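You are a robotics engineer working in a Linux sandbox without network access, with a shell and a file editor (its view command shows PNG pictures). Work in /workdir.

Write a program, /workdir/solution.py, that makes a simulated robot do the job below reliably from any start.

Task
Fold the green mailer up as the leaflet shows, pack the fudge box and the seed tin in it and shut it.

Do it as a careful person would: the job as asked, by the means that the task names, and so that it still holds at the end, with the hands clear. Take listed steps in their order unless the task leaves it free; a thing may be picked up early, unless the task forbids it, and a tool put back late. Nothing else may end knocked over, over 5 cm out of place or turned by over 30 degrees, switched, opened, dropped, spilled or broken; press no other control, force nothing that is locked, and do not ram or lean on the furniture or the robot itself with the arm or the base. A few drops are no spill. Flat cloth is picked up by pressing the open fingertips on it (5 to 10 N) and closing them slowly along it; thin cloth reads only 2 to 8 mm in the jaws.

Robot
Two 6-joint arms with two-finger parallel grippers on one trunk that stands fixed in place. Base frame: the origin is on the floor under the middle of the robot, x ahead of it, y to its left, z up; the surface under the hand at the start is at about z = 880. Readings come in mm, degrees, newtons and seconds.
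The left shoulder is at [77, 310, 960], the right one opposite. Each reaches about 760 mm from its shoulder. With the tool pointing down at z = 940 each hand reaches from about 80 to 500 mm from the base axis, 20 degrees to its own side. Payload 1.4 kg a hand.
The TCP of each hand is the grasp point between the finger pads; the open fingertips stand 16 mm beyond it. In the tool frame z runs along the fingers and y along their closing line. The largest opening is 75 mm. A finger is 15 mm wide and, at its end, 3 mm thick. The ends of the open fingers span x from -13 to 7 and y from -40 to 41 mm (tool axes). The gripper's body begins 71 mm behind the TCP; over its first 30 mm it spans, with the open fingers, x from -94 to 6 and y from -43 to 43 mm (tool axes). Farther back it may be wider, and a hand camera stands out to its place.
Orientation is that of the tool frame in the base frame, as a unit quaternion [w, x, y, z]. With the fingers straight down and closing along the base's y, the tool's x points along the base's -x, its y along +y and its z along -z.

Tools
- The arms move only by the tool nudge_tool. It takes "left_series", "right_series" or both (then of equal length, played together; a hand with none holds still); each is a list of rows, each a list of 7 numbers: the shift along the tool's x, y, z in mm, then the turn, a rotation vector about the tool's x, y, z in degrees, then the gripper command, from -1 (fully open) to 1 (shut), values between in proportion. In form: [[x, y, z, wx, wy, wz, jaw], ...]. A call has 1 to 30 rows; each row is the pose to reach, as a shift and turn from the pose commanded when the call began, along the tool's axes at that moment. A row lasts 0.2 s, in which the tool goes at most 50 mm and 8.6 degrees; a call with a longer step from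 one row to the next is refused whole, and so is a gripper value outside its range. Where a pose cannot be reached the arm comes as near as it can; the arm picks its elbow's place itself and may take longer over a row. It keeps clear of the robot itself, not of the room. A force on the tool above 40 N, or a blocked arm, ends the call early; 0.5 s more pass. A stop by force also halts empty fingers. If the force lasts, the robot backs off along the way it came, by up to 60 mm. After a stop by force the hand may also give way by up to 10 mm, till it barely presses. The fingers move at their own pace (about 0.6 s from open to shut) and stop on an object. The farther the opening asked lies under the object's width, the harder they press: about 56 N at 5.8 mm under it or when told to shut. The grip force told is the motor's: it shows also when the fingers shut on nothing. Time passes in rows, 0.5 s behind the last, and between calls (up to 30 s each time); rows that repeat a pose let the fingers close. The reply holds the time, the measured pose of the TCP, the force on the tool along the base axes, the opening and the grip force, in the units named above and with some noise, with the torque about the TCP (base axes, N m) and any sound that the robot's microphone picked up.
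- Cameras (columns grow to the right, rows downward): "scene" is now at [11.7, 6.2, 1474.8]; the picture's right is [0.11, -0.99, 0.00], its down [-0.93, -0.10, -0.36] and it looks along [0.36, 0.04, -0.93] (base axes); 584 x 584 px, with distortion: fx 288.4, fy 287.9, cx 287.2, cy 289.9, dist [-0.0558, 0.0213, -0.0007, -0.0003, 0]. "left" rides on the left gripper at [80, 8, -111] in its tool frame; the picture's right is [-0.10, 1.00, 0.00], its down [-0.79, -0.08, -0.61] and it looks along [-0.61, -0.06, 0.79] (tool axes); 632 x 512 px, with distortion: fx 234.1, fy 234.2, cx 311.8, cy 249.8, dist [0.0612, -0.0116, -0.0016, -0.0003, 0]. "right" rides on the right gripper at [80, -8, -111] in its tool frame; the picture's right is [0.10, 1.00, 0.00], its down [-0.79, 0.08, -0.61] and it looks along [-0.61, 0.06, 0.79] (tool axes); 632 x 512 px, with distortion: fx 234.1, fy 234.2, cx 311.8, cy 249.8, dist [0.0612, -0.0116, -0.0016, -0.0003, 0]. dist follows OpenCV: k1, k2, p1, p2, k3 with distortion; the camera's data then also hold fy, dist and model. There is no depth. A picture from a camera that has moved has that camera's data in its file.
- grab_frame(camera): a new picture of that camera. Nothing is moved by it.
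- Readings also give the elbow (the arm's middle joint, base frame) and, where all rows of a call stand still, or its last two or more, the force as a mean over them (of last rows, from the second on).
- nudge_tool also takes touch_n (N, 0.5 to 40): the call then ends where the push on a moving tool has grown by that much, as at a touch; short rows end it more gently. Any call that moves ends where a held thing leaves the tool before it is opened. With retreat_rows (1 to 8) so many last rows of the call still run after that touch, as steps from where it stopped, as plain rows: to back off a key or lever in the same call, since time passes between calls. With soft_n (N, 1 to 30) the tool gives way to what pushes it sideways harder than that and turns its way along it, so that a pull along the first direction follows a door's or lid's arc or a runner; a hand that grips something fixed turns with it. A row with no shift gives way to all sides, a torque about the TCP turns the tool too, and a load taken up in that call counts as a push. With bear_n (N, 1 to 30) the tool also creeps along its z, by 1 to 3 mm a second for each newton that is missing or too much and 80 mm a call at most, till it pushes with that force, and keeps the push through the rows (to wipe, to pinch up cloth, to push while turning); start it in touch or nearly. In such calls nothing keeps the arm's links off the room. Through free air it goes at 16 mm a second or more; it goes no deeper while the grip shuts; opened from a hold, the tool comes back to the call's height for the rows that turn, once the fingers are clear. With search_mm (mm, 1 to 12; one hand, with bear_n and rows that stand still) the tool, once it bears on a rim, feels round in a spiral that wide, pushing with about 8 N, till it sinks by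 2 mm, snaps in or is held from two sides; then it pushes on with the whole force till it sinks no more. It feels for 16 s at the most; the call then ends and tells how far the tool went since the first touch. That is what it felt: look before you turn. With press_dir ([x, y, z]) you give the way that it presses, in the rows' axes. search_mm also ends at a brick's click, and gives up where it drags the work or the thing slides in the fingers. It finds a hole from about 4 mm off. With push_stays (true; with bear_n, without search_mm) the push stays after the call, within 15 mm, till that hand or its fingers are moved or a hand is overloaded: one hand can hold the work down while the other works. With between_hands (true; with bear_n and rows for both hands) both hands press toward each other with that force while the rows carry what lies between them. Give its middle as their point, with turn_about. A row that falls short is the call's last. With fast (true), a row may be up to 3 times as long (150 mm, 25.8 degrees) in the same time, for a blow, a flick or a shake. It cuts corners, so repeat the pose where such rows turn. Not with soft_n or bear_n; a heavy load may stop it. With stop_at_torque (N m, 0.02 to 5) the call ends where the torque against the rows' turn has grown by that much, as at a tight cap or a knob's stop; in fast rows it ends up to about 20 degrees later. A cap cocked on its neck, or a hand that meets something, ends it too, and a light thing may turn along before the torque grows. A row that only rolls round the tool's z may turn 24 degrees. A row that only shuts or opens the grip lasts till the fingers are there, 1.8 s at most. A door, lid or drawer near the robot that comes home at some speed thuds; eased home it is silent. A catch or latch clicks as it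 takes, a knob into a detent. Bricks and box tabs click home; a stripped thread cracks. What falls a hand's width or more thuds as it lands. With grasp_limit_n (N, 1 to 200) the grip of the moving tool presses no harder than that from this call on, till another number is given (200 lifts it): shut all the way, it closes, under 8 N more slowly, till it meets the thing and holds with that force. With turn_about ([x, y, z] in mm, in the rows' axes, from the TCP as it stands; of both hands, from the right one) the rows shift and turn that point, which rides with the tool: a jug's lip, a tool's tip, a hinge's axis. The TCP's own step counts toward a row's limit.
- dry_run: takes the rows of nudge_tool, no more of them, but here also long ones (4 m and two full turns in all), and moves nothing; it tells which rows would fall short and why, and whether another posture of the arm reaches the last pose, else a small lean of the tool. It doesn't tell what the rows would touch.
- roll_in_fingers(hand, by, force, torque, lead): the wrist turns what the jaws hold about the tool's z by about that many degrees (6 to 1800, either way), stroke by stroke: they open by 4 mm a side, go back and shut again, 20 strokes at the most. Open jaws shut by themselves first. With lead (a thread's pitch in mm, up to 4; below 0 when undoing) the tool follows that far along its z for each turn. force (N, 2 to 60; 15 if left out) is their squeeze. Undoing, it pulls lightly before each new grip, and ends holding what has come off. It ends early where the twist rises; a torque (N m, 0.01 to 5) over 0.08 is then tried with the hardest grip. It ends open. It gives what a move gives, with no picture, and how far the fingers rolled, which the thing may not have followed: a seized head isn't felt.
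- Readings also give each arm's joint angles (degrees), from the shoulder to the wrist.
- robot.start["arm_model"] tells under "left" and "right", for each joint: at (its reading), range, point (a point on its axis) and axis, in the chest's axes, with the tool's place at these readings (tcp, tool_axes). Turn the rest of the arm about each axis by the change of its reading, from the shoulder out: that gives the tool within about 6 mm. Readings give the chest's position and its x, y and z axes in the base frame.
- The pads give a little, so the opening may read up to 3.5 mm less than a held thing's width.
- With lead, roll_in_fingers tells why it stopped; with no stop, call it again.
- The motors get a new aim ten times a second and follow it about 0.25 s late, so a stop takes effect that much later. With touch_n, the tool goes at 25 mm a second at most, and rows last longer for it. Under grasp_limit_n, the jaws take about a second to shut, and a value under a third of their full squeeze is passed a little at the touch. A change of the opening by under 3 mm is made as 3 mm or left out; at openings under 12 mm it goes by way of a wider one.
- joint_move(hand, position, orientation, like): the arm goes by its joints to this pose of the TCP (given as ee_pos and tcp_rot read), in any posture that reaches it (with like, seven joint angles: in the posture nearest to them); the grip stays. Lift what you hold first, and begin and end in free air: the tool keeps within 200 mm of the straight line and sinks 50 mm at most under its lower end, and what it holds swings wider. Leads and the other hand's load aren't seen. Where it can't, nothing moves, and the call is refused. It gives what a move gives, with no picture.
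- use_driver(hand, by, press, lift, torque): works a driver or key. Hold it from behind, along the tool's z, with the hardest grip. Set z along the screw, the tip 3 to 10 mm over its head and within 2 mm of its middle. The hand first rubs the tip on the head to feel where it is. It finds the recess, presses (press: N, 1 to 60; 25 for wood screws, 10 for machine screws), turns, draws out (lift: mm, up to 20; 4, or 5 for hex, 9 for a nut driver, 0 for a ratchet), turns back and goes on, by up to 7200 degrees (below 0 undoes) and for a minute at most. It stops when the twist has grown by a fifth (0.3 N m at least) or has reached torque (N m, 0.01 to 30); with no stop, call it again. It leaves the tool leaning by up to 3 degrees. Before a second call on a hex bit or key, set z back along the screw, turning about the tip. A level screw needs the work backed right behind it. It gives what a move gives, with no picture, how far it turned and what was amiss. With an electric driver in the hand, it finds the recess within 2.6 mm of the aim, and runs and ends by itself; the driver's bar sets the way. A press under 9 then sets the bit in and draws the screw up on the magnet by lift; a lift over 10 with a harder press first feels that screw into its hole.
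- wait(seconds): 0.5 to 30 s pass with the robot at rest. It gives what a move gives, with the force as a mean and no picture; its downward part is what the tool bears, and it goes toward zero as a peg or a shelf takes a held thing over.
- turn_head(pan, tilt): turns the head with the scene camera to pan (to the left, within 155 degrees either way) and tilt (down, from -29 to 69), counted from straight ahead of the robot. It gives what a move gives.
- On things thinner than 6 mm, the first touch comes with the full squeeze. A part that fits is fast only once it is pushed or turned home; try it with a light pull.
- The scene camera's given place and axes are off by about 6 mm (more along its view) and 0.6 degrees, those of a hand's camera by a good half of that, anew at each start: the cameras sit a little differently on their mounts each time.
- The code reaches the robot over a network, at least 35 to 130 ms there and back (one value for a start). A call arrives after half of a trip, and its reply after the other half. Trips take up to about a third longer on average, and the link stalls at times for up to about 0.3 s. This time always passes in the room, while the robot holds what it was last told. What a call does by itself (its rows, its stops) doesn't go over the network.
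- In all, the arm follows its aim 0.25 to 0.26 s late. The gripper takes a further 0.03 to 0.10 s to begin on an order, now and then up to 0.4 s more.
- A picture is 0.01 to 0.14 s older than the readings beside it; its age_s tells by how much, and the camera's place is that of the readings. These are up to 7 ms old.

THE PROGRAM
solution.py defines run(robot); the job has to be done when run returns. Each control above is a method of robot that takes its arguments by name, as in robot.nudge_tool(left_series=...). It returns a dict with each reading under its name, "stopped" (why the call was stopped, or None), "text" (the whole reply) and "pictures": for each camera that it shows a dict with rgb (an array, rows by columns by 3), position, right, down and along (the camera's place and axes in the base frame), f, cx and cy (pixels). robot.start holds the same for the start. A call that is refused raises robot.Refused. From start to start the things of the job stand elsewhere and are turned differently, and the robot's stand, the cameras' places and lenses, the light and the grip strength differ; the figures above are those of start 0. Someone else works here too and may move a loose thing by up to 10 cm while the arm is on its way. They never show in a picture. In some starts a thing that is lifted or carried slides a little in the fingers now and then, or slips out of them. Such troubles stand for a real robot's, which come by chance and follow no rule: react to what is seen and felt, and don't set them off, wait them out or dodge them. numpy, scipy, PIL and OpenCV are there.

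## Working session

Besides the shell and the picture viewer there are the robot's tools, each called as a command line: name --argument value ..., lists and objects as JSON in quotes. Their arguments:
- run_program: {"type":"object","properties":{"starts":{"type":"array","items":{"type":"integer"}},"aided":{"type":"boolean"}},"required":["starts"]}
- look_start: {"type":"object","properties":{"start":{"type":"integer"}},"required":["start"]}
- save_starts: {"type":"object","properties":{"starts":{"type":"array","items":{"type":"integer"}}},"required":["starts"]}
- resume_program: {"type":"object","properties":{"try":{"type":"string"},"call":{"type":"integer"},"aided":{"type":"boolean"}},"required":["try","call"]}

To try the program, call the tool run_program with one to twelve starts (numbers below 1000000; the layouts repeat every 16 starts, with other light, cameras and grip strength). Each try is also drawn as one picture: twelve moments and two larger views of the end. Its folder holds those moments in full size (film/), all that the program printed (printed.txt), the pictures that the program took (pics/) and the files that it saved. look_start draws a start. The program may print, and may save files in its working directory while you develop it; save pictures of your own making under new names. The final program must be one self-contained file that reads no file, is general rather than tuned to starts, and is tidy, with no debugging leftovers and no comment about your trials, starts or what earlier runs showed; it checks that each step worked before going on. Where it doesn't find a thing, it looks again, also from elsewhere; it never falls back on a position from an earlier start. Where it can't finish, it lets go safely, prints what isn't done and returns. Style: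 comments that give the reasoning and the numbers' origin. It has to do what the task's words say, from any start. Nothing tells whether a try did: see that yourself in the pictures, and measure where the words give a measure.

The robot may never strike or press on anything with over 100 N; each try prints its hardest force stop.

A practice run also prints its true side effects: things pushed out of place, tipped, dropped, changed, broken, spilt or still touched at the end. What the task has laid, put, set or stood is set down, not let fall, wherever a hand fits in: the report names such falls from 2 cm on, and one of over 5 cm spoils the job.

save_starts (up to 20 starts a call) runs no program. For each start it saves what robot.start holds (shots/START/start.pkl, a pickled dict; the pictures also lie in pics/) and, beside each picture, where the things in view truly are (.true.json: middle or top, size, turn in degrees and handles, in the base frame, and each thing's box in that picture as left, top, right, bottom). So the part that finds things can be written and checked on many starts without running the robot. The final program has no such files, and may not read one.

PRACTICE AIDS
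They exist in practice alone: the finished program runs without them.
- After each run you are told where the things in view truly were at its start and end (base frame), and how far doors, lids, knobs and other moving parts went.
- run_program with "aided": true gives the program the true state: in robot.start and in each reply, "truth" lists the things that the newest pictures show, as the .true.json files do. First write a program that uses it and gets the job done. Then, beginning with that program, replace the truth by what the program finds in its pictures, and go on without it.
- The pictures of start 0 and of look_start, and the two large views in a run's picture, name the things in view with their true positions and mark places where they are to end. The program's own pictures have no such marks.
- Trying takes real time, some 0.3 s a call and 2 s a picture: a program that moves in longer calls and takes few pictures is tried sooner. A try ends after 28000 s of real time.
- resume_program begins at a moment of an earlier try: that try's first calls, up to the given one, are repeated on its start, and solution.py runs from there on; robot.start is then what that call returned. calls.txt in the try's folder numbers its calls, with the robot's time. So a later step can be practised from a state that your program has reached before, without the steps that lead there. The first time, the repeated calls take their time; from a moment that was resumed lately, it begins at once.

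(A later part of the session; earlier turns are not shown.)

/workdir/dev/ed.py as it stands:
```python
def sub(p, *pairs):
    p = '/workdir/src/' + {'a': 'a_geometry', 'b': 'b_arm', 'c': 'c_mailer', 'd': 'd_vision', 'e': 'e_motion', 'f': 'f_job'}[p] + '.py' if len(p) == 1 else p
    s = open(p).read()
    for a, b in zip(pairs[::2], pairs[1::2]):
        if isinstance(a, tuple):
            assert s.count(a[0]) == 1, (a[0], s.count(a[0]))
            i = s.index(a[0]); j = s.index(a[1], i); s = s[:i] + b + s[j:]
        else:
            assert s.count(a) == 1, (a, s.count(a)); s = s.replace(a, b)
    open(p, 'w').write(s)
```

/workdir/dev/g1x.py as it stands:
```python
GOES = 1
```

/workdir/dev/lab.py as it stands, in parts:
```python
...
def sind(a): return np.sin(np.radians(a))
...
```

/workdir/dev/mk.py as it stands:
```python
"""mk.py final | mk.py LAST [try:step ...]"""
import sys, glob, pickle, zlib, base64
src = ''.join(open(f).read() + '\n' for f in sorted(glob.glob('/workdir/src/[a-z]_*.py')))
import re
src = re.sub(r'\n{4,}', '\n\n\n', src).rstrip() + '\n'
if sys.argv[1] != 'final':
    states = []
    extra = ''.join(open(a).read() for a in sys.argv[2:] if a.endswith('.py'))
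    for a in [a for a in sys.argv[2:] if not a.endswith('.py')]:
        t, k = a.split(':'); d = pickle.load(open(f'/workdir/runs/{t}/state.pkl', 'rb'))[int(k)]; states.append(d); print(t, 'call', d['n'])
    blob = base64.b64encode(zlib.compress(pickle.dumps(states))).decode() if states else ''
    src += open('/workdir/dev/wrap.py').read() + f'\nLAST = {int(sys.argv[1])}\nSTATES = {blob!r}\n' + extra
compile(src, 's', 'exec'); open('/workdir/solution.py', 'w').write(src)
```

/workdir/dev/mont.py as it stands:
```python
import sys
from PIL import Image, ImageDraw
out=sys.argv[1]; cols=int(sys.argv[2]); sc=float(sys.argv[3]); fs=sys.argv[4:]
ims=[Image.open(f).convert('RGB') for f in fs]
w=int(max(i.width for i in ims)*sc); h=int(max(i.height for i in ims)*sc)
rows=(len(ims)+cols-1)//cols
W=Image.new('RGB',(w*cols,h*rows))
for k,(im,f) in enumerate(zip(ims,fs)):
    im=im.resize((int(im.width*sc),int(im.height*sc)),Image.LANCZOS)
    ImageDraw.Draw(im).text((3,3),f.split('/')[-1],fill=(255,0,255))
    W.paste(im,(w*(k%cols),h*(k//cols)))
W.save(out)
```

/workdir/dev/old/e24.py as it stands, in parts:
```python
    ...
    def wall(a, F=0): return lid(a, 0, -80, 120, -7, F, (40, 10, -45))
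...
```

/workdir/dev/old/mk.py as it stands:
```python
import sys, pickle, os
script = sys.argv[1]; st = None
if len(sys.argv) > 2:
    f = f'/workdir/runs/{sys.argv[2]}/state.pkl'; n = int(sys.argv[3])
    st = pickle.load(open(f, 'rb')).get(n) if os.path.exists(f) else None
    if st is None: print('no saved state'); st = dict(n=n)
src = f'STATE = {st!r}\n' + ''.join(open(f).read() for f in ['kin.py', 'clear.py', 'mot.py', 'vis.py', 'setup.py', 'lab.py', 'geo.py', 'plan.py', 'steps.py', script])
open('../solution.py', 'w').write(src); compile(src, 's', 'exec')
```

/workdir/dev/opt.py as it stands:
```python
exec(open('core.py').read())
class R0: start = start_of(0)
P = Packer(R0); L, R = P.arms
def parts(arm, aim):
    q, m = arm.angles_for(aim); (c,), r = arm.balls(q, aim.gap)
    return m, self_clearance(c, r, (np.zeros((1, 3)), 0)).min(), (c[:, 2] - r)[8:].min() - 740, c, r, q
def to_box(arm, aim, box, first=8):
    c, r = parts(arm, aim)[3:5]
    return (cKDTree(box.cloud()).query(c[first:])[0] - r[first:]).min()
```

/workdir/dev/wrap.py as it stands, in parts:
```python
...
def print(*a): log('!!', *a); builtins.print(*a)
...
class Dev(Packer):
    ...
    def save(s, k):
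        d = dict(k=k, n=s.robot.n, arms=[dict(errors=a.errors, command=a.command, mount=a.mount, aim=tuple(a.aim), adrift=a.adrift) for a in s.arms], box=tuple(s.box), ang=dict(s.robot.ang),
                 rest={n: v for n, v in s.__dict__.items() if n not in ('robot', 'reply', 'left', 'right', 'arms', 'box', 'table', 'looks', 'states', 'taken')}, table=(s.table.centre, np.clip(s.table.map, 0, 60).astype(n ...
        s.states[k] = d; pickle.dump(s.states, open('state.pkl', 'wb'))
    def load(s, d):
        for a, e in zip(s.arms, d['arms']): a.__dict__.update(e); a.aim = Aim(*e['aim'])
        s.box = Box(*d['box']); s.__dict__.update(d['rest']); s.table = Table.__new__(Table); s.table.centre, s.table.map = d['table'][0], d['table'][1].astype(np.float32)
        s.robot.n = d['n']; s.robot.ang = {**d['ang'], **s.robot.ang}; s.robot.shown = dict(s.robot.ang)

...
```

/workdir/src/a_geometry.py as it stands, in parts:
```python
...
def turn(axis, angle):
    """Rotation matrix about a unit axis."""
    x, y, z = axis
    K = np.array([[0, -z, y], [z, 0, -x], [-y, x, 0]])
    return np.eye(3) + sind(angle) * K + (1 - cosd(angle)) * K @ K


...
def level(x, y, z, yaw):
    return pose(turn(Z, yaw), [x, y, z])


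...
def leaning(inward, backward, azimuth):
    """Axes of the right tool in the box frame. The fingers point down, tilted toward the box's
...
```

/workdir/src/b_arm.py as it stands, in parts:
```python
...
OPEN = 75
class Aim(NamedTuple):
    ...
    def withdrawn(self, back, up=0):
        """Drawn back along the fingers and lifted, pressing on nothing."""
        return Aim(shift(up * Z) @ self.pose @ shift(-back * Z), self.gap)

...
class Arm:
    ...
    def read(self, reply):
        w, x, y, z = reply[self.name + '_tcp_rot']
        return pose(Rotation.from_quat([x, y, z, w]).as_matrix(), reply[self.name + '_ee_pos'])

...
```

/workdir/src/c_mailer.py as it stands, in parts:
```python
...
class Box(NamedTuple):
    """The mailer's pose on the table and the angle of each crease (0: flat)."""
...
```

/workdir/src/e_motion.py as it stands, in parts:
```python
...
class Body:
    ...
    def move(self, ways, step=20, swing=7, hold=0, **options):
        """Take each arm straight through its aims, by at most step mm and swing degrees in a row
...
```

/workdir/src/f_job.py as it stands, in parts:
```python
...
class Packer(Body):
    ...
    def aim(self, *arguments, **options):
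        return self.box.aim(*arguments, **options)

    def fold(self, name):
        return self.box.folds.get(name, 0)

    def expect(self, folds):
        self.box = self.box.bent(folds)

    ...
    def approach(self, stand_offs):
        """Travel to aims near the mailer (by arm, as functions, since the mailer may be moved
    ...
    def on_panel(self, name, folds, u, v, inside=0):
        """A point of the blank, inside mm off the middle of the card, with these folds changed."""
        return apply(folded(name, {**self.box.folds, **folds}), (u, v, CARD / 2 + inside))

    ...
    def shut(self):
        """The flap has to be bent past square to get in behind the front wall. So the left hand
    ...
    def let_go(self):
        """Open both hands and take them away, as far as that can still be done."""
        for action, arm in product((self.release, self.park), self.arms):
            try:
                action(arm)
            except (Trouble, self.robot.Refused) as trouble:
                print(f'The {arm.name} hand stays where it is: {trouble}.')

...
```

View /tmp/m.png

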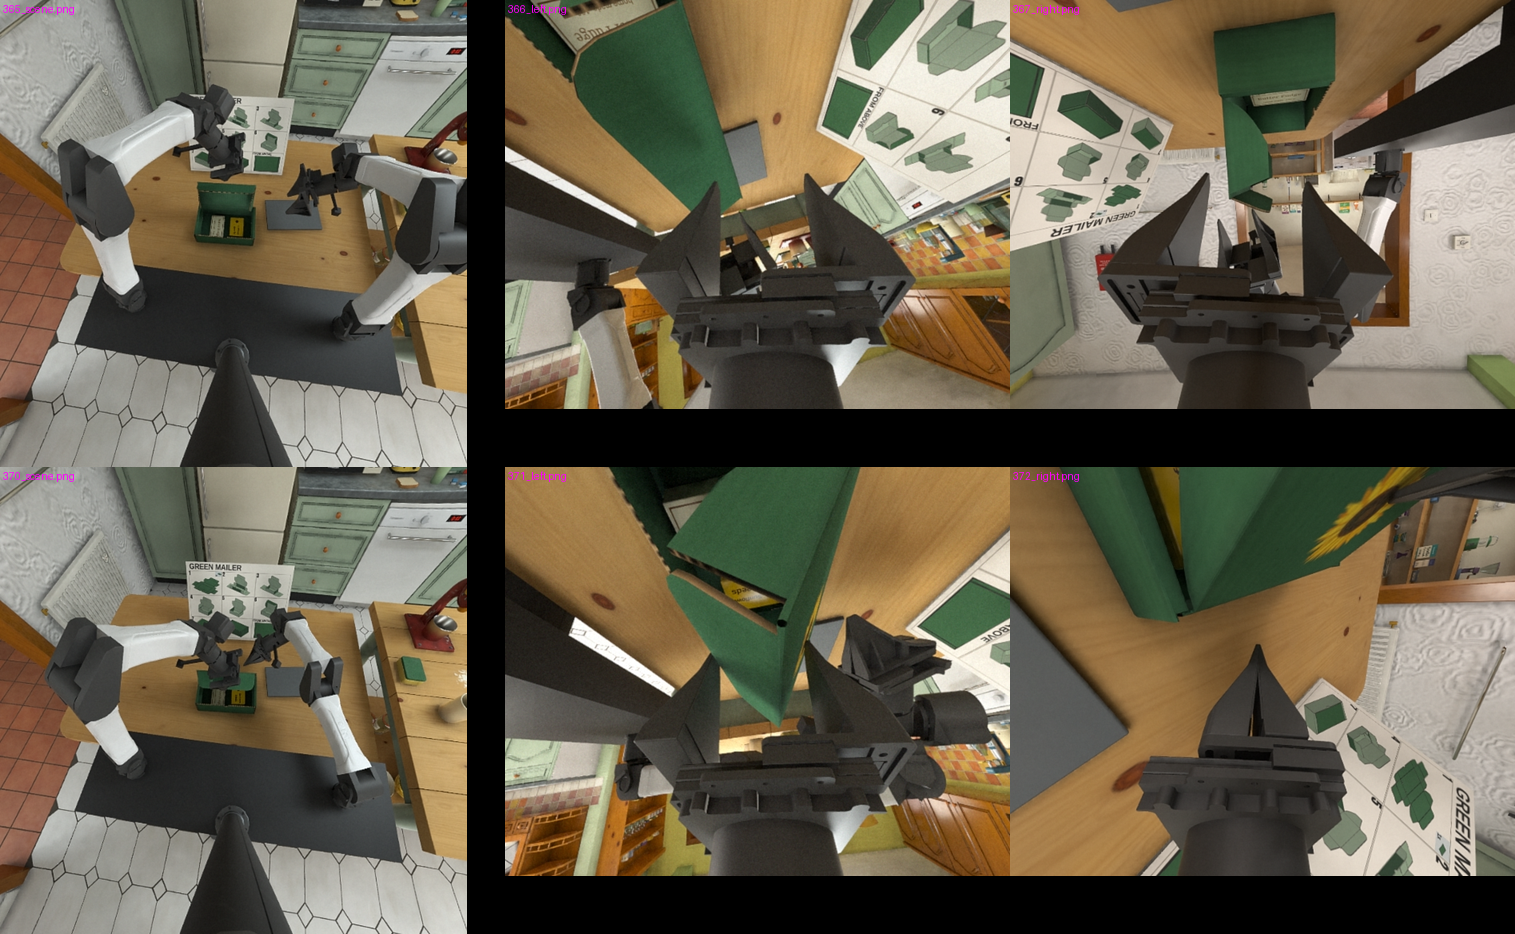

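```bash
cd /workdir; grep -l click runs/0[0-4]*/log.txt | tail -8; grep -h -i 'click\|heard' runs/04[0-6]*/log.txt | head; grep -h 'heard' runs/062*/log.txt | cut -c1-100 | sort | uniq -c; tail -12 runs/046_start0/calls.txt | cut -c1-200; ls /workdir /workdir/dev/*.png /workdir/dev/*.md /workdir/*.md 2>/dev/null
```

```text
runs/034_start0/log.txt
runs/035_start0/log.txt
      4    >> heard: click, click
302 446.1 s nudge_tool
303 446.1 s grab_frame
304 448.2 s nudge_tool
305 449.4 s nudge_tool
306 450.6 s nudge_tool
307 452.8 s nudge_tool
308 452.9 s grab_frame
309 456.1 s nudge_tool
310 458.9 s nudge_tool
311 459.0 s grab_frame
312 462.6 s wait
313 462.7 s grab_frame
/workdir:
dev
pics
runs
shots
solution.py
src
start0
v
```

```bash
cd /workdir/dev; cat > g6.py <<'E'
exec(open('core.py').read())
im = np.array(Image.open('/workdir/runs/062_start8/pics/367_right.png').convert('RGB'))
import glob
# best leaflet picture: most white pixels
best=[]
for f in glob.glob('/workdir/runs/062_start*/pics/*_left.png')+glob.glob('/workdir/runs/062_start*/pics/*_right.png'):
    a=np.array(Image.open(f).convert('RGB')).astype(int)
    best.append(((a.min(2)>185).mean(),f))
print(sorted(best)[-6:])
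E
python3 g6.py; ls /workdir/runs | head -20; ls /tmp/*.png | head -30
```

```text
[(np.float64(0.226006230221519), '/workdir/runs/062_start2/pics/255_right.png'), (np.float64(0.23245895965189872), '/workdir/runs/062_start2/pics/313_right.png'), (np.float64(0.23496526404272153), '/workdir/runs/062_start2/pics/025_right.png'), (np.float64(0.2427097755142405), '/workdir/runs/062_start2/pics/221_right.png'), (np.float64(0.2624140872231013), '/workdir/runs/062_start2/pics/123_right.png'), (np.float64(0.27083539359177217), '/workdir/runs/062_start2/pics/021_right.png')]
002_start0
003_start0
003_start12
004_start0
005_start0
006_start0
006_start12
006_start13
006_start4
007_start0
008_start0
009_start0
010_start0
011_start0
012_start0
013_start0
014_start0
015_start0
016_start0
017_start0
/tmp/m.png
/tmp/v.png
```

```bash
cd /workdir; ls v | head -40; python3 - <<'E'
from PIL import Image
a=Image.open('/workdir/runs/062_start2/pics/021_right.png').convert('RGB'); a.resize((1264,1024),Image.LANCZOS).save('/tmp/v.png')
E
```

```text
a.png
all0.png
all1.png
all2.png
m.png
```

View /tmp/v.png

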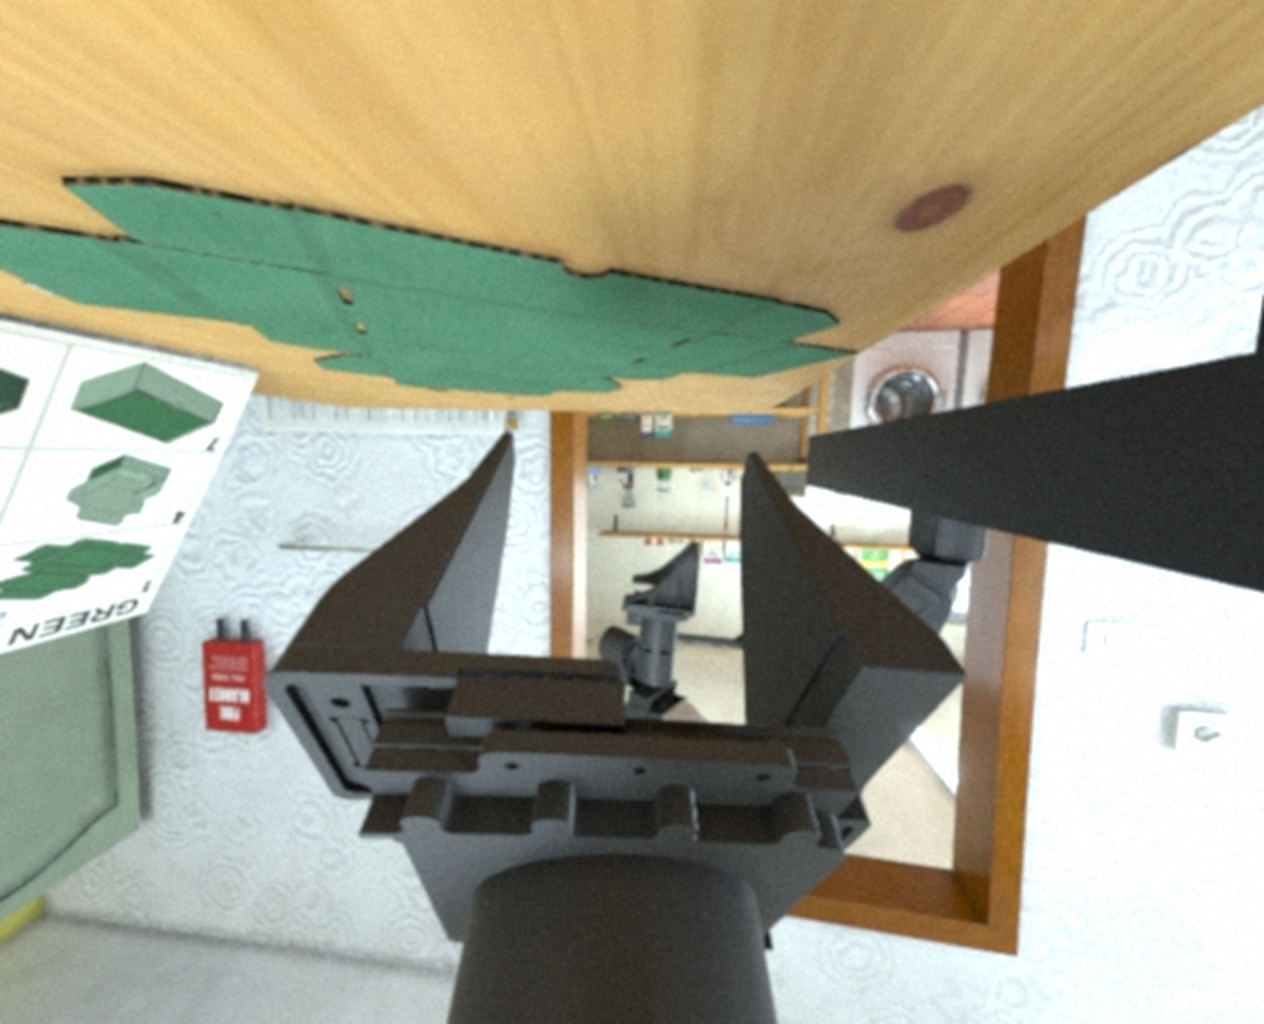

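```bash
cd /workdir; ls pics | head; ls runs/002_start0 runs/003_start0 runs/004_start0; python3 dev/mont.py /tmp/m.png 3 0.8 runs/062_start2/pics/{123,221,025,313,255}_right.png runs/062_start8/pics/366_left.png
```

```text
runs/002_start0:
calls.txt
film.png
printed.txt
solution.py

runs/003_start0:
calls.txt
film.png
printed.txt
solution.py

runs/004_start0:
calls.txt
film.png
printed.txt
solution.py
```

View /tmp/m.png

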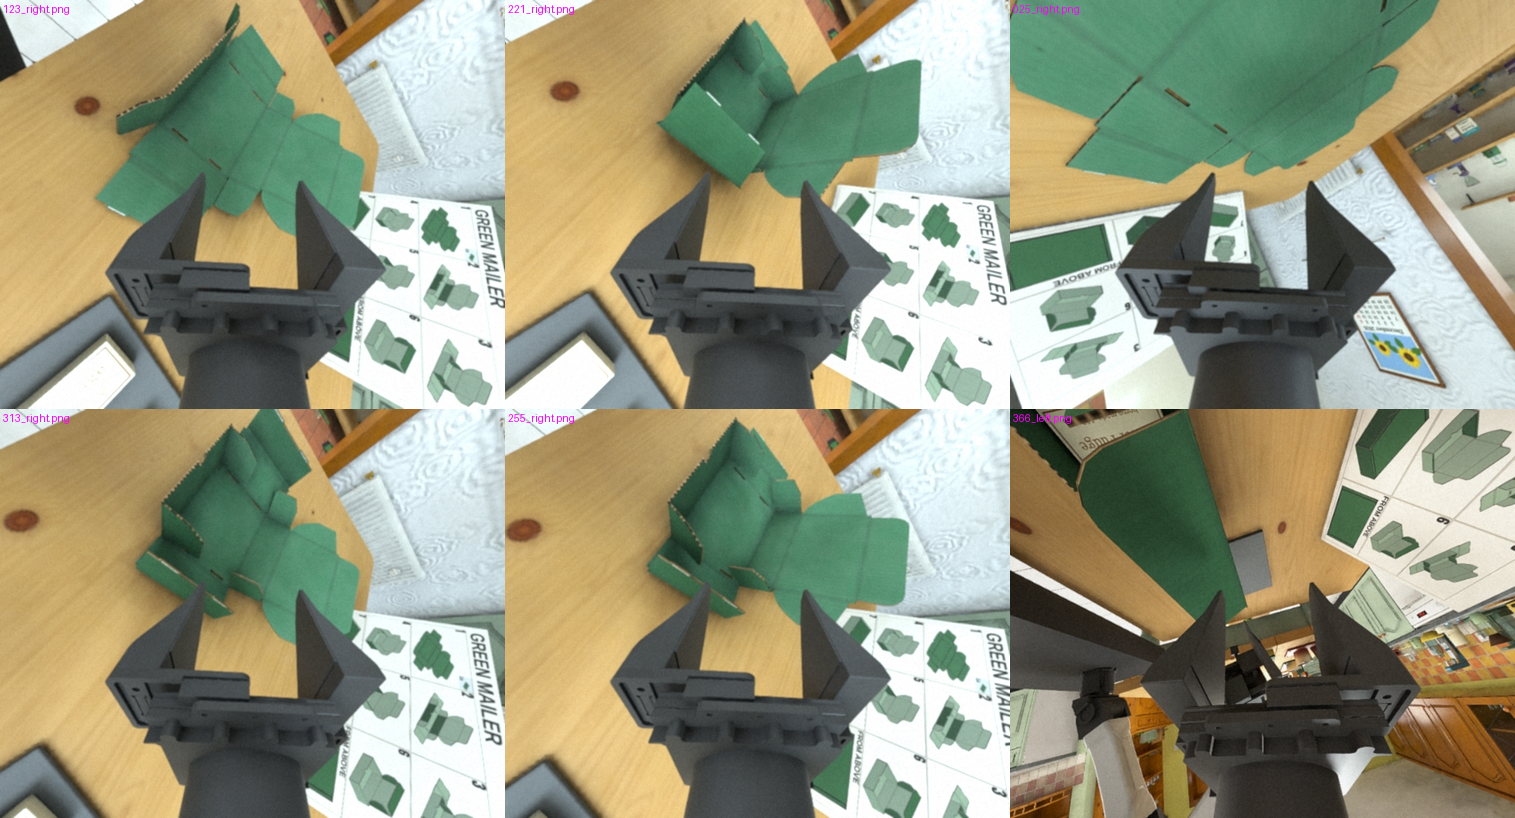

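```bash
cd /workdir/dev; export OMP_NUM_THREADS=1 OPENBLAS_NUM_THREADS=1; cat > o20.py <<'E'
exec(open('opt.py').read())
F = {'front':89.5,'back':89.5,'flap':66}
for x,y,yaw in ((385,55,-90),(385,125,-90),(405,55,-85),(365,55,-95)):
  P.box = Box(level(x,y,740,yaw), F)
  for lean, az in ((27,180),(15,180),(40,180),(27,0),(15,0),(45,0),(0,180),(0,0)):
    out=[]
    for lid, flap, r, dp in ((0,66,18,0),(0,66,18,12),(0,66,18,20),(25,85,18,0),(52,72,40,0),(73,108,40,0),(90,90,40,-53)):
        back = P.on_panel('lid', {'lid': lid}, 0, 261.5-r, -1.5); front = P.on_panel('flap', {'lid': lid, 'flap': flap}, 0, 261.5+r, -1.5)
        a = P.aim(L, (back+front)/2, turn(U, lid+flap/2-90+dp) @ leaning(lean,0,az), np.linalg.norm(back-front))
        m, s = parts(L, a)[:2]; m2 = parts(L, a.withdrawn(30))[0]
        out.append(f'{m:4.0f}/{m2:3.0f}/{s:3.0f}')
    print(x,y,lean,az,*out)
E
python3 o20.py
```

```text
385 55 27 180  -71/-85/156  -54/-67/176  -41/-53/192    1/ -8/193   47/ 40/111   28/ 25/ 41   56/ 50/109
385 55 15 180  -85/-100/139  -68/-83/159  -56/-69/175  -14/-27/193   36/ 30/111   38/ 36/ 42   45/ 40/109
385 55 40 180  -53/-64/179  -36/-47/193  -29/-33/198   14/  6/193   52/ 51/110   20/ 17/ 40   49/ 48/109
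385 55 27 0  -51/-53/188  -41/-44/194  -35/-38/199    9/  3/193    3/  5/108    3/  3/ 37    3/  6/109
385 55 15 0  -53/-69/179  -44/-53/192  -38/-40/196   -0/ -9/193   -1/  1/109   -4/ -5/ 42   -0/  1/109
385 55 45 0  -47/-50/189  -21/-35/206   -8/-18/212   10/ 15/175    5/ 11/105    9/ 12/ 23    5/ 11/110
385 55 0 180  -97/-114/127  -82/-98/144  -70/-85/158  -29/-31/172   23/ 16/111   53/ 53/ 42   31/ 25/108
385 55 0 0  -74/-91/152  -59/-75/170  -47/-62/185  -16/-34/193   -6/ -6/111  -15/-18/ 41   -5/ -5/109
385 125 27 180  -59/-74/169  -43/-57/190  -37/-43/203    0/ -9/193   44/ 37/111   17/ 15/ 41   54/ 47/109
385 125 15 180  -69/-86/156  -53/-69/176  -40/-55/192   -7/-18/193   37/ 31/111   25/ 24/ 42   47/ 40/109
385 125 40 180  -51/-58/189  -42/-45/201  -36/-39/206    7/ -1/193   49/ 42/110   12/ 10/ 40   47/ 45/109
385 125 27 0  -54/-55/194  -45/-47/201  -40/-42/205    6/ -1/192   17/ 20/107   13/ 11/ 37   17/ 20/109
385 125 15 0  -55/-61/191  -46/-48/200  -41/-43/205   -1/ -8/193   11/ 13/109    8/  8/ 42   12/ 13/109
385 125 45 0  -47/-55/197  -27/-43/209  -16/-26/214   15/  7/175   24/ 30/105   17/ 16/ 32   24/ 30/110
385 125 0 180  -78/-95/147  -63/-79/165  -51/-66/180  -19/-34/193   28/ 21/110   37/ 37/ 41   37/ 31/109
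385 125 0 0  -61/-79/167  -48/-63/186  -43/-49/201  -10/-20/193    4/  4/110   -3/ -6/ 41    5/  5/109
405 55 27 180  -76/-89/167  -59/-71/188  -45/-57/195    1/ -9/213   47/ 41/130   33/ 30/ 55   57/ 51/128
405 55 15 180  -91/-105/149  -74/-88/169  -62/-75/185  -22/-25/189   35/ 30/131   44/ 42/ 58   44/ 39/129
405 55 40 180  -56/-67/189  -38/-49/196  -25/-34/200   17/  9/213   54/ 53/128   25/ 20/ 47   50/ 50/127
405 55 27 0  -49/-51/190  -39/-42/196  -33/-36/200    4/  5/209   -3/ -0/124   -2/ -1/ 43   -3/  0/125
405 55 15 0  -57/-73/188  -43/-56/194  -37/-43/198   -0/ -9/212   -5/ -4/126   -8/ -9/ 53   -5/ -3/126
405 55 45 0  -44/-48/191  -17/-31/208   -4/-14/213    3/  8/184   -2/  3/121    4/  6/ 26   -2/  3/125
405 55 0 180 -105/-121/134  -90/-105/151  -78/-93/166  -27/-36/175   20/ 13/132   57/ 56/ 61   28/ 22/130
405 55 0 0  -79/-96/162  -64/-80/181  -52/-68/193  -20/-33/208  -10/-10/129  -19/-22/ 55   -9/ -8/127
365 55 27 180  -66/-80/145  -49/-62/164  -36/-49/181    1/ -8/173   46/ 39/ 93   24/ 21/ 26   56/ 49/ 90
365 55 15 180  -78/-94/131  -62/-77/149  -49/-63/165  -10/-27/173   37/ 31/ 92   32/ 31/ 28   46/ 40/ 89
365 55 40 180  -50/-61/166  -38/-44/186  -32/-35/195   12/  3/173   51/ 48/ 93   17/ 14/ 27   48/ 48/ 92
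365 55 27 0  -52/-54/185  -43/-45/192  -37/-40/196    9/  1/173    8/ 11/ 92    7/  8/ 32    8/ 11/ 93
365 55 15 0  -53/-65/167  -45/-49/184  -39/-42/194   -0/ -8/173    4/  5/ 92    1/ -0/ 31    4/  6/ 92
365 55 45 0  -47/-52/189  -23/-38/205  -11/-21/210   16/ 13/167   12/ 18/ 90   14/ 14/ 21   12/ 18/ 96
365 55 0 180  -89/-106/121  -74/-90/137  -62/-77/151  -30/-32/167   25/ 19/ 90   46/ 47/ 25   34/ 28/ 87
365 55 0 0  -68/-86/142  -53/-70/159  -42/-57/174  -13/-25/173   -2/ -2/ 93  -10/-13/ 30   -1/ -1/ 90
```

```bash
cd /workdir/dev; export OMP_NUM_THREADS=1 OPENBLAS_NUM_THREADS=1; cat > /tmp/e.py <<'E'
from ed import sub
sub('f', ('    def shut(self):', '    def let_go(self):'), '''    def shut(self):
        """The flap has to be bent past square to get in behind the front wall. So the left hand
        draws the lid half down, takes the corner of lid and flap between its jaws and squeezes it
        while it guides the flap in; a right finger keeps the mailer from sliding away."""
        left, right = self.left, self.right

        def jaws(pitch):
            return turn(U, pitch) @ leaning(27, 0, 180)

        def on_lid(lid, pitch, depth=40, gap=54, force=0):
            """The far finger on the lid, depth mm from its corner."""
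            off = 1.5 + depth * sind(max(pitch - lid, 0))
            point = self.on_panel('lid', {'lid': lid}, 0, 261.5 - depth, -off)
            return self.aim(left, point - gap / 2 * jaws(pitch)[:, 1] * np.sign(jaws(pitch)[1, 1]),
                            jaws(pitch), gap, -force * Z)

        def drawing(lid):
            # The pad rubs down the lid as it goes, which holds the light mailer on the table.
            return on_lid(lid, np.interp(lid, [0, 20, 45], [28, 20, -5]),
                          np.interp(lid, [0, 45], [7, 20]), OPEN)

        def astride(lid, flap, force=0):
            back = self.on_panel('lid', {'lid': lid}, 0, 221.5, -1.5)
            front = self.on_panel('flap', {'lid': lid, 'flap': flap}, 0, 301.5, -1.5)
            return self.aim(left, (back + front) / 2, jaws(lid + flap / 2 - 90),
                            np.linalg.norm(back - front), force * V)

        def backstop(force=0, off=0):
            return self.aim(right, (25, 71 + off, 42), leaning(50, -15, -80), 0, -force * V)

        start = min(self.fold('lid'), 45) - 6
        self.approach({left: lambda: drawing(start).withdrawn(0, 50),
                       right: lambda: backstop(off=24).withdrawn(45)})
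        self.expect({'lid': 90, 'flap': 90})
        self.move({left: [drawing(start)], right: [backstop(off=13), backstop()]})
        for lid in np.linspace(start, 46, 6)[1:]:
            self.move({left: [drawing(lid)]}, step=12)
        self.move({left: [astride(56, 66)]}, step=12)
        for way, force in ([(52, 85)], 2), ([(55, 97), (57, 109)], 4), ([(66, 109)], 4), ([(73, 108)], 3):
            self.move({left: [astride(*angles, force) for angles in way], right: [backstop(force)]},
                      step=12, hold=1)
        self.move({left: [on_lid(74, 25), on_lid(77, 10), on_lid(84, 0), on_lid(90, -8, force=3),
                          on_lid(91, -8, force=10)]}, step=8, hold=6)
        self.move({left: [on_lid(90, -8).withdrawn(0, up) for up in (0, 8, 25, 60)],
                   right: [backstop(off=20), backstop(off=24).withdrawn(45)]}, step=12)

''')
E
python3 /tmp/e.py 2>&1 || (cp /tmp/e.py e_.py; python3 e_.py); cat > o21.py <<'E'
exec(open('opt.py').read())
print((turn(U, 20) @ leaning(27, 0, 180)))
E
python3 o21.py; python3 mk.py 10 062_start8:10 g1x.py
```

```text
Traceback (most recent call last):
  File "/tmp/e.py", line 1, in <module>
    from ed import sub
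ModuleNotFoundError: No module named 'ed'
[[ 0.9  0.  -0.5]
 [ 0.2 -0.9  0.3]
 [-0.4 -0.3 -0.8]]
062_start8 call 339
```

resume_program --try "062_start8" --call 339 --aided true

```text
start 8: the program ran to its end; ended at 475 s after 23 calls; force stops 0; side effects: none; picture: runs/063_start8/film.png
truly, at the start (base frame, mm): green mailer middle [329.0, 183.0, 741.0], turned -98.0 degrees; fudge box middle [489.0, -235.0, 759.0], turned -169.0 degrees; green mailer inside top [333.0, 183.0, 743.0], turned -98.0 degrees; seed tin middle [476.0, -136.0, 758.0], turned -176.0 degrees; coffee bean beaker middle [340.0, -650.0, 920.0], turned 90.0 degrees; sponge middle [485.0, -555.0, 896.0]; green mailer right outer wall middle [310.0, 43.0, 741.0], turned to 0.0 degrees (shut 90.0, open 0.0); green mailer front wall middle [231.0, 196.0, 741.0], turned to 0.0 degrees (shut 90.0, open 0.0); green mailer right front ear middle [214.0, 62.0, 741.0], turned to -0.0 degrees (shut 90.0, open 0.0); green mailer back wall middle [427.0, 170.0, 741.0], turned to -0.0 degrees (shut 90.0, open 0.0); green mailer right wall top middle [305.0, 8.0, 741.0], turned to 0.0 degrees (shut 90.0, open 0.0); green mailer right back ear middle [408.0, 37.0, 741.0], turned to 0.0 degrees (shut 90.0, open 0.0); green mailer right inner wall middle [301.0, -27.0, 741.0], turned to 0.0 degrees (shut 90.0, open 0.0); green mailer left outer wall middle [347.0, 323.0, 741.0], turned to 0.0 degrees (shut 90.0, open 0.0); green mailer left front ear middle [250.0, 330.0, 741.0], turned to -0.0 degrees (shut 90.0, open 0.0); green mailer lid middle [523.0, 157.0, 741.0], turned to 0.0 degrees (shut 90.0, open 0.0)
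truly, at the end (base frame, mm): green mailer middle [385.0, 77.0, 741.0], turned -90.0 degrees; fudge box middle [375.0, 112.0, 753.0], turned -179.0 degrees; green mailer right wall top middle [385.0, -28.0, 807.0], turned to 79.3 degrees (shut 90.0, open 0.0); green mailer left wall top middle [385.0, 182.0, 807.0], turned to 80.3 degrees (shut 90.0, open 0.0); green mailer right lid wing middle [381.0, -14.0, 791.0], turned to 103.2 degrees (shut 90.0, open 0.0); green mailer right outer wall middle [385.0, -31.0, 774.0], turned to 89.7 degrees (shut 90.0, open 0.0); green mailer right inner wall middle [385.0, -24.0, 776.0], turned to 100.0 degrees (shut 90.0, open 0.0); green mailer left lid wing middle [382.0, 170.0, 790.0], turned to 99.4 degrees (shut 90.0, open 0.0); gift board middle [482.0, -186.0, 744.0], turned -172.0 degrees; green mailer left outer wall middle [385.0, 186.0, 774.0], turned to 89.7 degrees (shut 90.0, open 0.0); green mailer left inner wall middle [385.0, 178.0, 776.0], turned to 98.9 degrees (shut 90.0, open 0.0); green mailer lid middle [386.0, 77.0, 814.0], turned to 82.1 degrees (shut 90.0, open 0.0); green mailer tuck flap middle [321.0, 77.0, 793.0], turned to 96.7 degrees (shut 90.0, open 0.0); green mailer front wall middle [318.0, 77.0, 774.0], turned to 89.8 degrees (shut 90.0, open 0.0); green mailer back wall middle [451.0, 77.0, 774.0], turned to 91.1 degrees (shut 90.0, open 0.0); green mailer leaflet middle [771.0, 78.0, 873.0], turned -87.0 degrees
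truly, parts that move: green mailer right outer wall turns from 90 (shut) to 0 (open) degrees: 0 at the start, 0 to 90.9 on the way, 89.7 at the end; green mailer front wall turns from 90 (shut) to 0 (open) degrees: 0 at the start, 0 to 151.7 on the way, 89.8 at the end; green mailer right front ear turns from 90 (shut) to 0 (open) degrees: -0 at the start, -47.3 to 156.2 on the way, 89.6 at the end; green mailer back wall turns from 90 (shut) to 0 (open) degrees: -0 at the start, -0 to 91.2 on the way, 91.1 at the end; green mailer right wall top turns from 90 (shut) to 0 (open) degrees: 0 at the start, -0.5 to 98.8 on the way, 79.3 at the end; green mailer right back ear turns from 90 (shut) to 0 (open) degrees: 0 at the start, -1.2 to 159.9 on the way, 89.6 at the end; green mailer right inner wall turns from 90 (shut) to 0 (open) degrees: 0 at the start, 0 to 111.8 on the way, 100 at the end; green mailer left outer wall turns from 90 (shut) to 0 (open) degrees: 0 at the start, 0 to 90.4 on the way, 89.7 at the end
```

```bash
cd /workdir; dev/lg | grep -v 'travel:'
```

```text
/workdir/runs/063_start8
== 10 shut the lid from call 339 t=442
   look 344 approach moved[-1.2  1.4 -0.2] err[-0.7  1.1  0.4] FL=63/77 LFE=80/90 LBE=81/90 RFE=82/90 RBE=82/90 RWT=86/79 5s
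[345 452] shut:1550<counted l[2 55 184] d[-2 -6 -13] F[-5 -6 16] w74.4 r[23 88 46] d[2 -17 -4] F[1 12 5] w0.0 M[388 78 762]-87/18 LI=35 FL=115
[346 453] shut:1552<counted l[1 25 173] d[-1 1 -2] F[3 3 4] w74.5 M[393 79 741]-89 LI=27
[347 454] shut:1552<counted l[1 5 171] d[-1 -3 -3] F[1 2 2] w74.5 BA=91 LI=29 FL=97
[348 455] shut:1552<counted l[0 -13 165] d[0 -5 -3] F[-2 -2 -1] w74.5 M[390 78 741]-89 LI=22 FL=67
[349 456] shut:1552<counted l[2 -26 160] d[-2 -9 -3] F[-3 -3 0] w74.7 M[389 78 741]-89 LI=30
[350 457] shut:1552<counted l[3 -38 151] d[-3 -10 -3] F[-1 -3 2] w74.7 LI=39
[351 458] shut:1553<counted l[3 -37 123] d[-3 -3 -4] F[1 0 4] w68.8 M[385 78 741]-90 LI=50 FL=78
[352 460] shut:1555<counted l[0 -32 124] d[0 -1 -2] F[0 -2 2] w61.9 r[24 70 42] d[1 1 0] F[2 -5 1] w0.0 FL=88
[353 461] shut:1555<counted l[0 -28 110] d[0 -2 -2] F[1 -2 2] w49.4 r[25 69 40] d[0 2 2] F[1 -1 0] w0.0 M[384 78 741]-90 LI=54 FL=115
[354 462] shut:1555<counted l[0 -34 96] d[0 -1 -3] F[-1 -2 4] w49.4 r[25 69 40] d[0 2 2] F[1 -1 1] w0.0 LI=62
[355 464] shut:1555<counted l[1 -36 84] d[-1 -2 -3] F[-1 -2 4] w49.4 r[25 70 42] d[0 1 0] F[1 -3 1] w0.0 M[385 77 741]-90 LI=69
[356 468] shut:1557<counted l[1 -46 77] d[-1 -4 -6] F[-2 -3 25] w54.4 LI=82 FL=96
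[357 470] shut:1559<counted l[1 -50 133] d[-1 1 -1] F[-1 2 -2] w55.0 r[60 102 71] d[-1 1 0] F[0 -4 2] w0.0
   look 362 step moved[ 2.3 -0.5 -3.4] err[ 0.5 -0.3 -0. ] LI=83/82 FL=92/97 LFE=80/90 LBE=80/90 RFE=83/90 RBE=84/90 RWT=86/79 5s
FAILED RuntimeError: no more goes ['step:1664', 'step:904', 'counted:1662']
```

```bash
cd /workdir/dev; export OMP_NUM_THREADS=1 OPENBLAS_NUM_THREADS=1; cat > e_.py <<'E'
from ed import sub
sub('f', 'drawing(start).withdrawn(0, 50)', 'drawing(start).withdrawn(65)',
 '''            return self.aim(left, point - gap / 2 * jaws(pitch)[:, 1] * np.sign(jaws(pitch)[1, 1]),
                            jaws(pitch), gap, -force * Z)''', '''            return self.aim(left, point + gap / 2 * jaws(pitch)[:, 1], jaws(pitch), gap, -force * Z)''')
E
python3 e_.py; python3 mk.py 10 062_start8:10 g1x.py; sed -n '/^== 7/,/^== 9/p' ../runs/062_start8/log.txt | grep -v 'travel:' | cut -c1-200; python3 - <<'E'
import pickle
L=pickle.load(open('/workdir/runs/062_start8/looks.pkl','rb'))
for l in L:
    if l['n']>270 and l['n']<345: print(l['n'], l['M']['centre'], l['M']['yaw'], {k:(v['centre'],v['yaw']) for k,v in l['things'].items() if v})
E
```

```text
062_start8 call 339
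== 7 pack the fudge box from call 257 t=343
[263 351] pack:1422<counted r[288 112 15] d[-1 0 -2] F[0 0 2] w74.5
[264 353] pack:1424<counted r[288 113 13] d[-1 0 0] F[1 1 0] w48.4
[265 354] pack:1428<counted r[288 109 45] d[-1 3 3] F[0 1 -5] w48.4
   look 269 pack moved[-0.1 -0.8 -0.3] err[ 0.  -0.6 -0.5] LFE=83/90 LBE=83/90 LWT=85/80 RFE=83/90 RBE=81/90 RWT=88/79 5s
[270 360] set_down:1402<pack r[-34 2 8] d[0 2 -2] F[0 0 1] w48.4
[271 362] set_down:1403<pack r[-34 2 8] d[0 2 -1] F[3 -2 1] w62.5 BA=89
[272 363] set_down:1404<pack r[-33 -7 77] d[-1 2 3] F[0 0 -2] w62.5
   look 277 step moved[0.4 0.5 0.3] err[ 0.4 -0.  -0.2] LFE=83/90 LBE=82/90 LWT=86/80 RFE=83/90 RBE=81/90 RWT=86/79 4s
== 8 pack the seed tin from call 278 t=367
[284 375] pack:1422<counted r[189 96 14] d[-1 0 -1] F[0 -1 1] w74.5 M[384 74 741]-86 LI=1
[285 377] pack:1424<counted r[188 94 13] d[0 1 0] F[-1 0 1] w51.8
[286 378] pack:1428<counted r[188 94 45] d[0 1 3] F[0 0 -3] w51.8
   look 290 pack moved[-20.2   0.4   5.6] err[1.2 0.3 1.4] LFE=82/90 LBE=82/90 LWT=86/80 RFE=82/90 RBE=80/90 RWT=88/79 5s
[291 384] set_down:1402<pack r[39 4 8] d[-1 0 -1] F[-1 1 3] w51.8
[292 385] set_down:1403<pack r[38 4 7] d[0 0 0] F[1 -2 1] w62.7
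[293 386] set_down:1404<pack r[39 -5 77] d[-1 0 3] F[1 1 -2] w62.7
   look 298 step moved[-0.7 -0.5 -0.3] err[ 0.5 -0.2  1.1] LFE=81/90 LBE=81/90 LWT=86/80 RFE=82/90 RBE=81/90 RWT=85/79 4s
== 9 fold wings and flap in from call 299 t=391
277 [384.0, 53.0, 741.0] -90.0 {'fudge box': ([379.0, 86.0, 753.0], 180.0), 'seed tin': ([476.0, -136.0, 758.0], -176.0)}
290 [384.0, 74.0, 741.0] -86.0 {'fudge box': ([375.0, 108.0, 753.0], -175.0), 'seed tin': ([383.0, 13.0, 850.0], -180.0)}
298 [384.0, 74.0, 741.0] -86.0 {'fudge box': ([375.0, 108.0, 753.0], -175.0), 'seed tin': ([390.0, 33.0, 752.0], -175.0)}
303 [384.0, 74.0, 741.0] -86.0 {'fudge box': ([375.0, 108.0, 753.0], -175.0), 'seed tin': ([390.0, 33.0, 752.0], -175.0)}
308 [383.0, 74.0, 742.0] -86.0 {'fudge box': ([375.0, 108.0, 753.0], -175.0), 'seed tin': ([390.0, 33.0, 753.0], -175.0)}
316 [381.0, 77.0, 742.0] -87.0 {'fudge box': ([373.0, 111.0, 753.0], -177.0), 'seed tin': ([386.0, 36.0, 753.0], -176.0)}
325 [381.0, 78.0, 741.0] -87.0 {'fudge box': ([372.0, 111.0, 753.0], -176.0), 'seed tin': ([386.0, 36.0, 752.0], -176.0)}
339 [384.0, 78.0, 741.0] -87.0 {'fudge box': ([374.0, 112.0, 753.0], -176.0), 'seed tin': ([388.0, 37.0, 752.0], -176.0)}
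343 [384.0, 78.0, 741.0] -87.0 {'fudge box': ([374.0, 112.0, 753.0], -176.0), 'seed tin': ([388.0, 37.0, 752.0], -176.0)}
```

resume_program --try "062_start8" --call 339 --aided true

```text
start 8: the program ran to its end; ended at 474 s after 23 calls; force stops 0; side effects: none; picture: runs/064_start8/film.png
truly, at the start (base frame, mm): green mailer middle [329.0, 183.0, 741.0], turned -98.0 degrees; fudge box middle [489.0, -235.0, 759.0], turned -169.0 degrees; green mailer inside top [333.0, 183.0, 743.0], turned -98.0 degrees; seed tin middle [476.0, -136.0, 758.0], turned -176.0 degrees; coffee bean beaker middle [340.0, -650.0, 920.0], turned 90.0 degrees; sponge middle [485.0, -555.0, 896.0]; green mailer right outer wall middle [310.0, 43.0, 741.0], turned to 0.0 degrees (shut 90.0, open 0.0); green mailer front wall middle [231.0, 196.0, 741.0], turned to 0.0 degrees (shut 90.0, open 0.0); green mailer right front ear middle [214.0, 62.0, 741.0], turned to -0.0 degrees (shut 90.0, open 0.0); green mailer back wall middle [427.0, 170.0, 741.0], turned to -0.0 degrees (shut 90.0, open 0.0); green mailer right wall top middle [305.0, 8.0, 741.0], turned to 0.0 degrees (shut 90.0, open 0.0); green mailer right back ear middle [408.0, 37.0, 741.0], turned to 0.0 degrees (shut 90.0, open 0.0); green mailer right inner wall middle [301.0, -27.0, 741.0], turned to 0.0 degrees (shut 90.0, open 0.0); green mailer left outer wall middle [347.0, 323.0, 741.0], turned to 0.0 degrees (shut 90.0, open 0.0); green mailer left front ear middle [250.0, 330.0, 741.0], turned to -0.0 degrees (shut 90.0, open 0.0); green mailer lid middle [523.0, 157.0, 741.0], turned to 0.0 degrees (shut 90.0, open 0.0)
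truly, at the end (base frame, mm): green mailer middle [281.0, 77.0, 741.0], turned -86.0 degrees; fudge box middle [291.0, 114.0, 753.0], turned -176.0 degrees; green mailer inside top [285.0, 77.0, 743.0], turned -86.0 degrees; seed tin middle [309.0, 38.0, 752.0], turned -176.0 degrees; green mailer left lid wing middle [309.0, 176.0, 869.0], turned to 91.8 degrees (shut 90.0, open 0.0); green mailer right lid wing middle [323.0, -12.0, 869.0], turned to 103.1 degrees (shut 90.0, open 0.0); green mailer tuck flap middle [306.0, 79.0, 948.0], turned to 55.8 degrees (shut 90.0, open 0.0); green mailer left wall top middle [274.0, 182.0, 807.0], turned to 80.3 degrees (shut 90.0, open 0.0); green mailer lid middle [340.0, 81.0, 871.0], turned to 8.3 degrees (shut 90.0, open 0.0); green mailer left outer wall middle [273.0, 185.0, 774.0], turned to 89.7 degrees (shut 90.0, open 0.0); green mailer left inner wall middle [274.0, 178.0, 776.0], turned to 99.0 degrees (shut 90.0, open 0.0); gift board middle [482.0, -186.0, 744.0], turned -172.0 degrees; green mailer right wall top middle [288.0, -28.0, 807.0], turned to 79.3 degrees (shut 90.0, open 0.0); green mailer right outer wall middle [289.0, -31.0, 774.0], turned to 89.7 degrees (shut 90.0, open 0.0); green mailer right inner wall middle [288.0, -24.0, 776.0], turned to 100.0 degrees (shut 90.0, open 0.0); green mailer right front ear middle [252.0, -30.0, 772.0], turned to 89.6 degrees (shut 90.0, open 0.0)
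truly, parts that move: green mailer right outer wall turns from 90 (shut) to 0 (open) degrees: 0 at the start, 0 to 89.7 on the way, 89.7 at the end; green mailer front wall turns from 90 (shut) to 0 (open) degrees: 0 at the start, 0 to 91.2 on the way, 90.9 at the end; green mailer right front ear turns from 90 (shut) to 0 (open) degrees: -0 at the start, -0 to 89.6 on the way, 89.6 at the end; green mailer back wall turns from 90 (shut) to 0 (open) degrees: -0 at the start, -0 to 91.2 on the way, 89.1 at the end; green mailer right wall top turns from 90 (shut) to 0 (open) degrees: 0 at the start, 0 to 79.3 on the way, 79.3 at the end; green mailer right back ear turns from 90 (shut) to 0 (open) degrees: 0 at the start, 0 to 89.8 on the way, 89.6 at the end; green mailer right inner wall turns from 90 (shut) to 0 (open) degrees: 0 at the start, 0 to 100 on the way, 100 at the end; green mailer left outer wall turns from 90 (shut) to 0 (open) degrees: 0 at the start, 0 to 89.7 on the way, 89.7 at the end
```

```bash
cd /workdir; dev/lg | grep -v 'travel:'
```

```text
/workdir/runs/064_start8
== 10 shut the lid from call 339 t=442
   look 344 approach moved[-0.8  0.8 -0.2] err[-0.4  0.5  0.3] LFE=80/90 LBE=81/90 RFE=82/90 RBE=82/90 RWT=86/79 5s
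[345 452] shut:1549<counted l[0 50 171] d[0 0 0] F[-3 -3 0] w74.5 r[24 72 41] d[1 -1 1] F[-2 9 -2] w0.0 M[383 79 741]-87
[346 453] shut:1551<counted l[1 30 174] d[-1 -3 -2] F[3 5 1] w74.5 LI=2
[347 454] shut:1551<counted l[1 11 172] d[-1 -7 -4] F[4 4 2] w74.7 BA=91 LI=8
[348 455] shut:1551<counted l[1 -8 166] d[-1 -8 -4] F[-2 -3 0] w74.7 M[369 78 742]-87 LI=10
[349 456] shut:1551<counted l[2 -25 159] d[-2 -8 -2] F[-1 0 0] w74.7 M[346 77 742]-87 LI=7
[350 457] shut:1551<counted l[1 -39 150] d[-1 -7 -1] F[-1 -3 0] w74.5 M[328 76 741]-87 LI=6
[351 458] shut:1552<counted l[1 -34 127] d[-1 -5 -6] F[-1 1 13] w68.5 M[323 76 742]-86 LI=4 FL=85
[352 459] shut:1554<counted l[2 -25 126] d[-2 -7 -4] F[0 2 4] w60.9 r[25 68 39] d[0 3 3] F[-2 6 -1] w0.0 M[323 76 741]-86 FL=92
[353 460] shut:1554<counted l[2 -10 122] d[-2 -19 -12] F[1 2 5] w54.8 r[25 63 41] d[0 8 1] F[2 -2 0] w0.0 M[324 74 741]-85 LI=7 FL=108
[354 462] shut:1554<counted l[2 -7 120] d[-2 -27 -26] F[-3 -3 15] w54.8 r[25 63 41] d[0 8 1] F[1 -3 0] w0.0 M[325 74 742]-85 LI=13 FL=115
[355 463] shut:1554<counted l[2 -13 106] d[-2 -24 -25] F[1 -3 10] w54.8 r[25 64 42] d[0 7 0] F[-1 4 -1] w0.0 M[330 73 759]-85/16 BA=89 LI=47 FL=104
[356 467] shut:1556<counted l[7 13 85] d[-7 -62 -13] F[2 6 30] w55.4 M[345 70 790]-87/48 BA=84 LI=62 FL=92
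[357 469] shut:1558<counted l[-1 -48 133] d[1 -1 0] F[0 0 -5] w55.0 r[59 103 71] d[0 0 0] F[2 -5 1] w0.0 M[279 77 746]-87/3 BA=88 LI=-6
   look 362 step moved[ -4.6 -52.6   1.6] err[ 0.7 50.8  0.9] LI=62/8 FL=62/56 LFE=80/90 LBE=82/90 LW=102/92 RFE=83/90 RBE=84/90 RWT=86/79 7s
FAILED RuntimeError: no more goes ['step:1663', 'step:904', 'counted:1661']
```

```bash
cd /workdir/dev; export OMP_NUM_THREADS=1 OPENBLAS_NUM_THREADS=1; cat > o20.py <<'E'
exec(open('opt.py').read())
F = {'front':89.5,'back':89.5,'flap':66, 'left wing':100,'right wing':172}
for s in ('left','right'): F.update({s+' outer wall':90,s+' wall top':80,s+' inner wall':99,s+' front ear':90,s+' back ear':90})
for x,y,yaw in ((385,55,-90),(385,125,-90),(405,55,-85),(365,55,-95),(385,20,-90)):
  for posture in ((75,0,180),):
    out=[]
    for lid,u,gap in ((0,68,0),(30,68,0),(45,68,0),(60,68,0),(70,68,0),(28,68,62),(28,110,62),(28,160,62)):
        P.box = Box(level(x,y,740,yaw), {**F,'lid':lid})
        a = P.aim(R, P.on_panel('lid', {}, u, 193.5, 8 if gap else 2), turn(U, lid) @ leaning(*posture), gap)
        m, s, t = parts(R, a)[:3]
        lower = Box(P.box.pose, {**F, 'lid': -60})
        out.append(f'{m:4.0f}/{s:3.0f}/{t:3.0f}/{to_box(R, a, lower, 0):3.0f}')
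    print(x,y,posture,*out)
E
python3 o20.py
```

```text
385 55 (75, 0, 180)   20/182/ 56/ 46   29/101/ 57/ 52   18/ 58/ 57/ 38   -2/ 26/ 55/ 19  -15/ 14/ 53/  6   29/101/ 55/ 37   23/106/ 54/ 32   16/121/ 54/ 61
385 125 (75, 0, 180)   28/174/ 57/ 47   35/101/ 58/ 53   19/ 62/ 57/ 39    2/ 33/ 56/ 21   -8/ 22/ 54/  7   35/101/ 55/ 38   33/100/ 55/ 33   26/103/ 55/ 62
405 55 (75, 0, 180)   16/200/ 56/ 46   23/144/ 57/ 52   26/ 99/ 56/ 37    9/ 65/ 55/ 19   -4/ 53/ 52/  6   22/144/ 54/ 37   17/156/ 54/ 32   13/177/ 53/ 61
365 55 (75, 0, 180)   25/150/ 56/ 46   27/ 62/ 58/ 52    8/ 20/ 57/ 38  -12/-12/ 55/ 20  -25/-22/ 53/  6   28/ 62/ 55/ 37   26/ 61/ 55/ 33   21/ 67/ 54/ 62
385 20 (75, 0, 180)   17/189/ 56/ 46   24/104/ 57/ 52   21/ 58/ 56/ 37   -2/ 23/ 55/ 19  -17/ 11/ 52/  6   24/105/ 54/ 36   18/115/ 54/ 32   12/145/ 54/ 61
```

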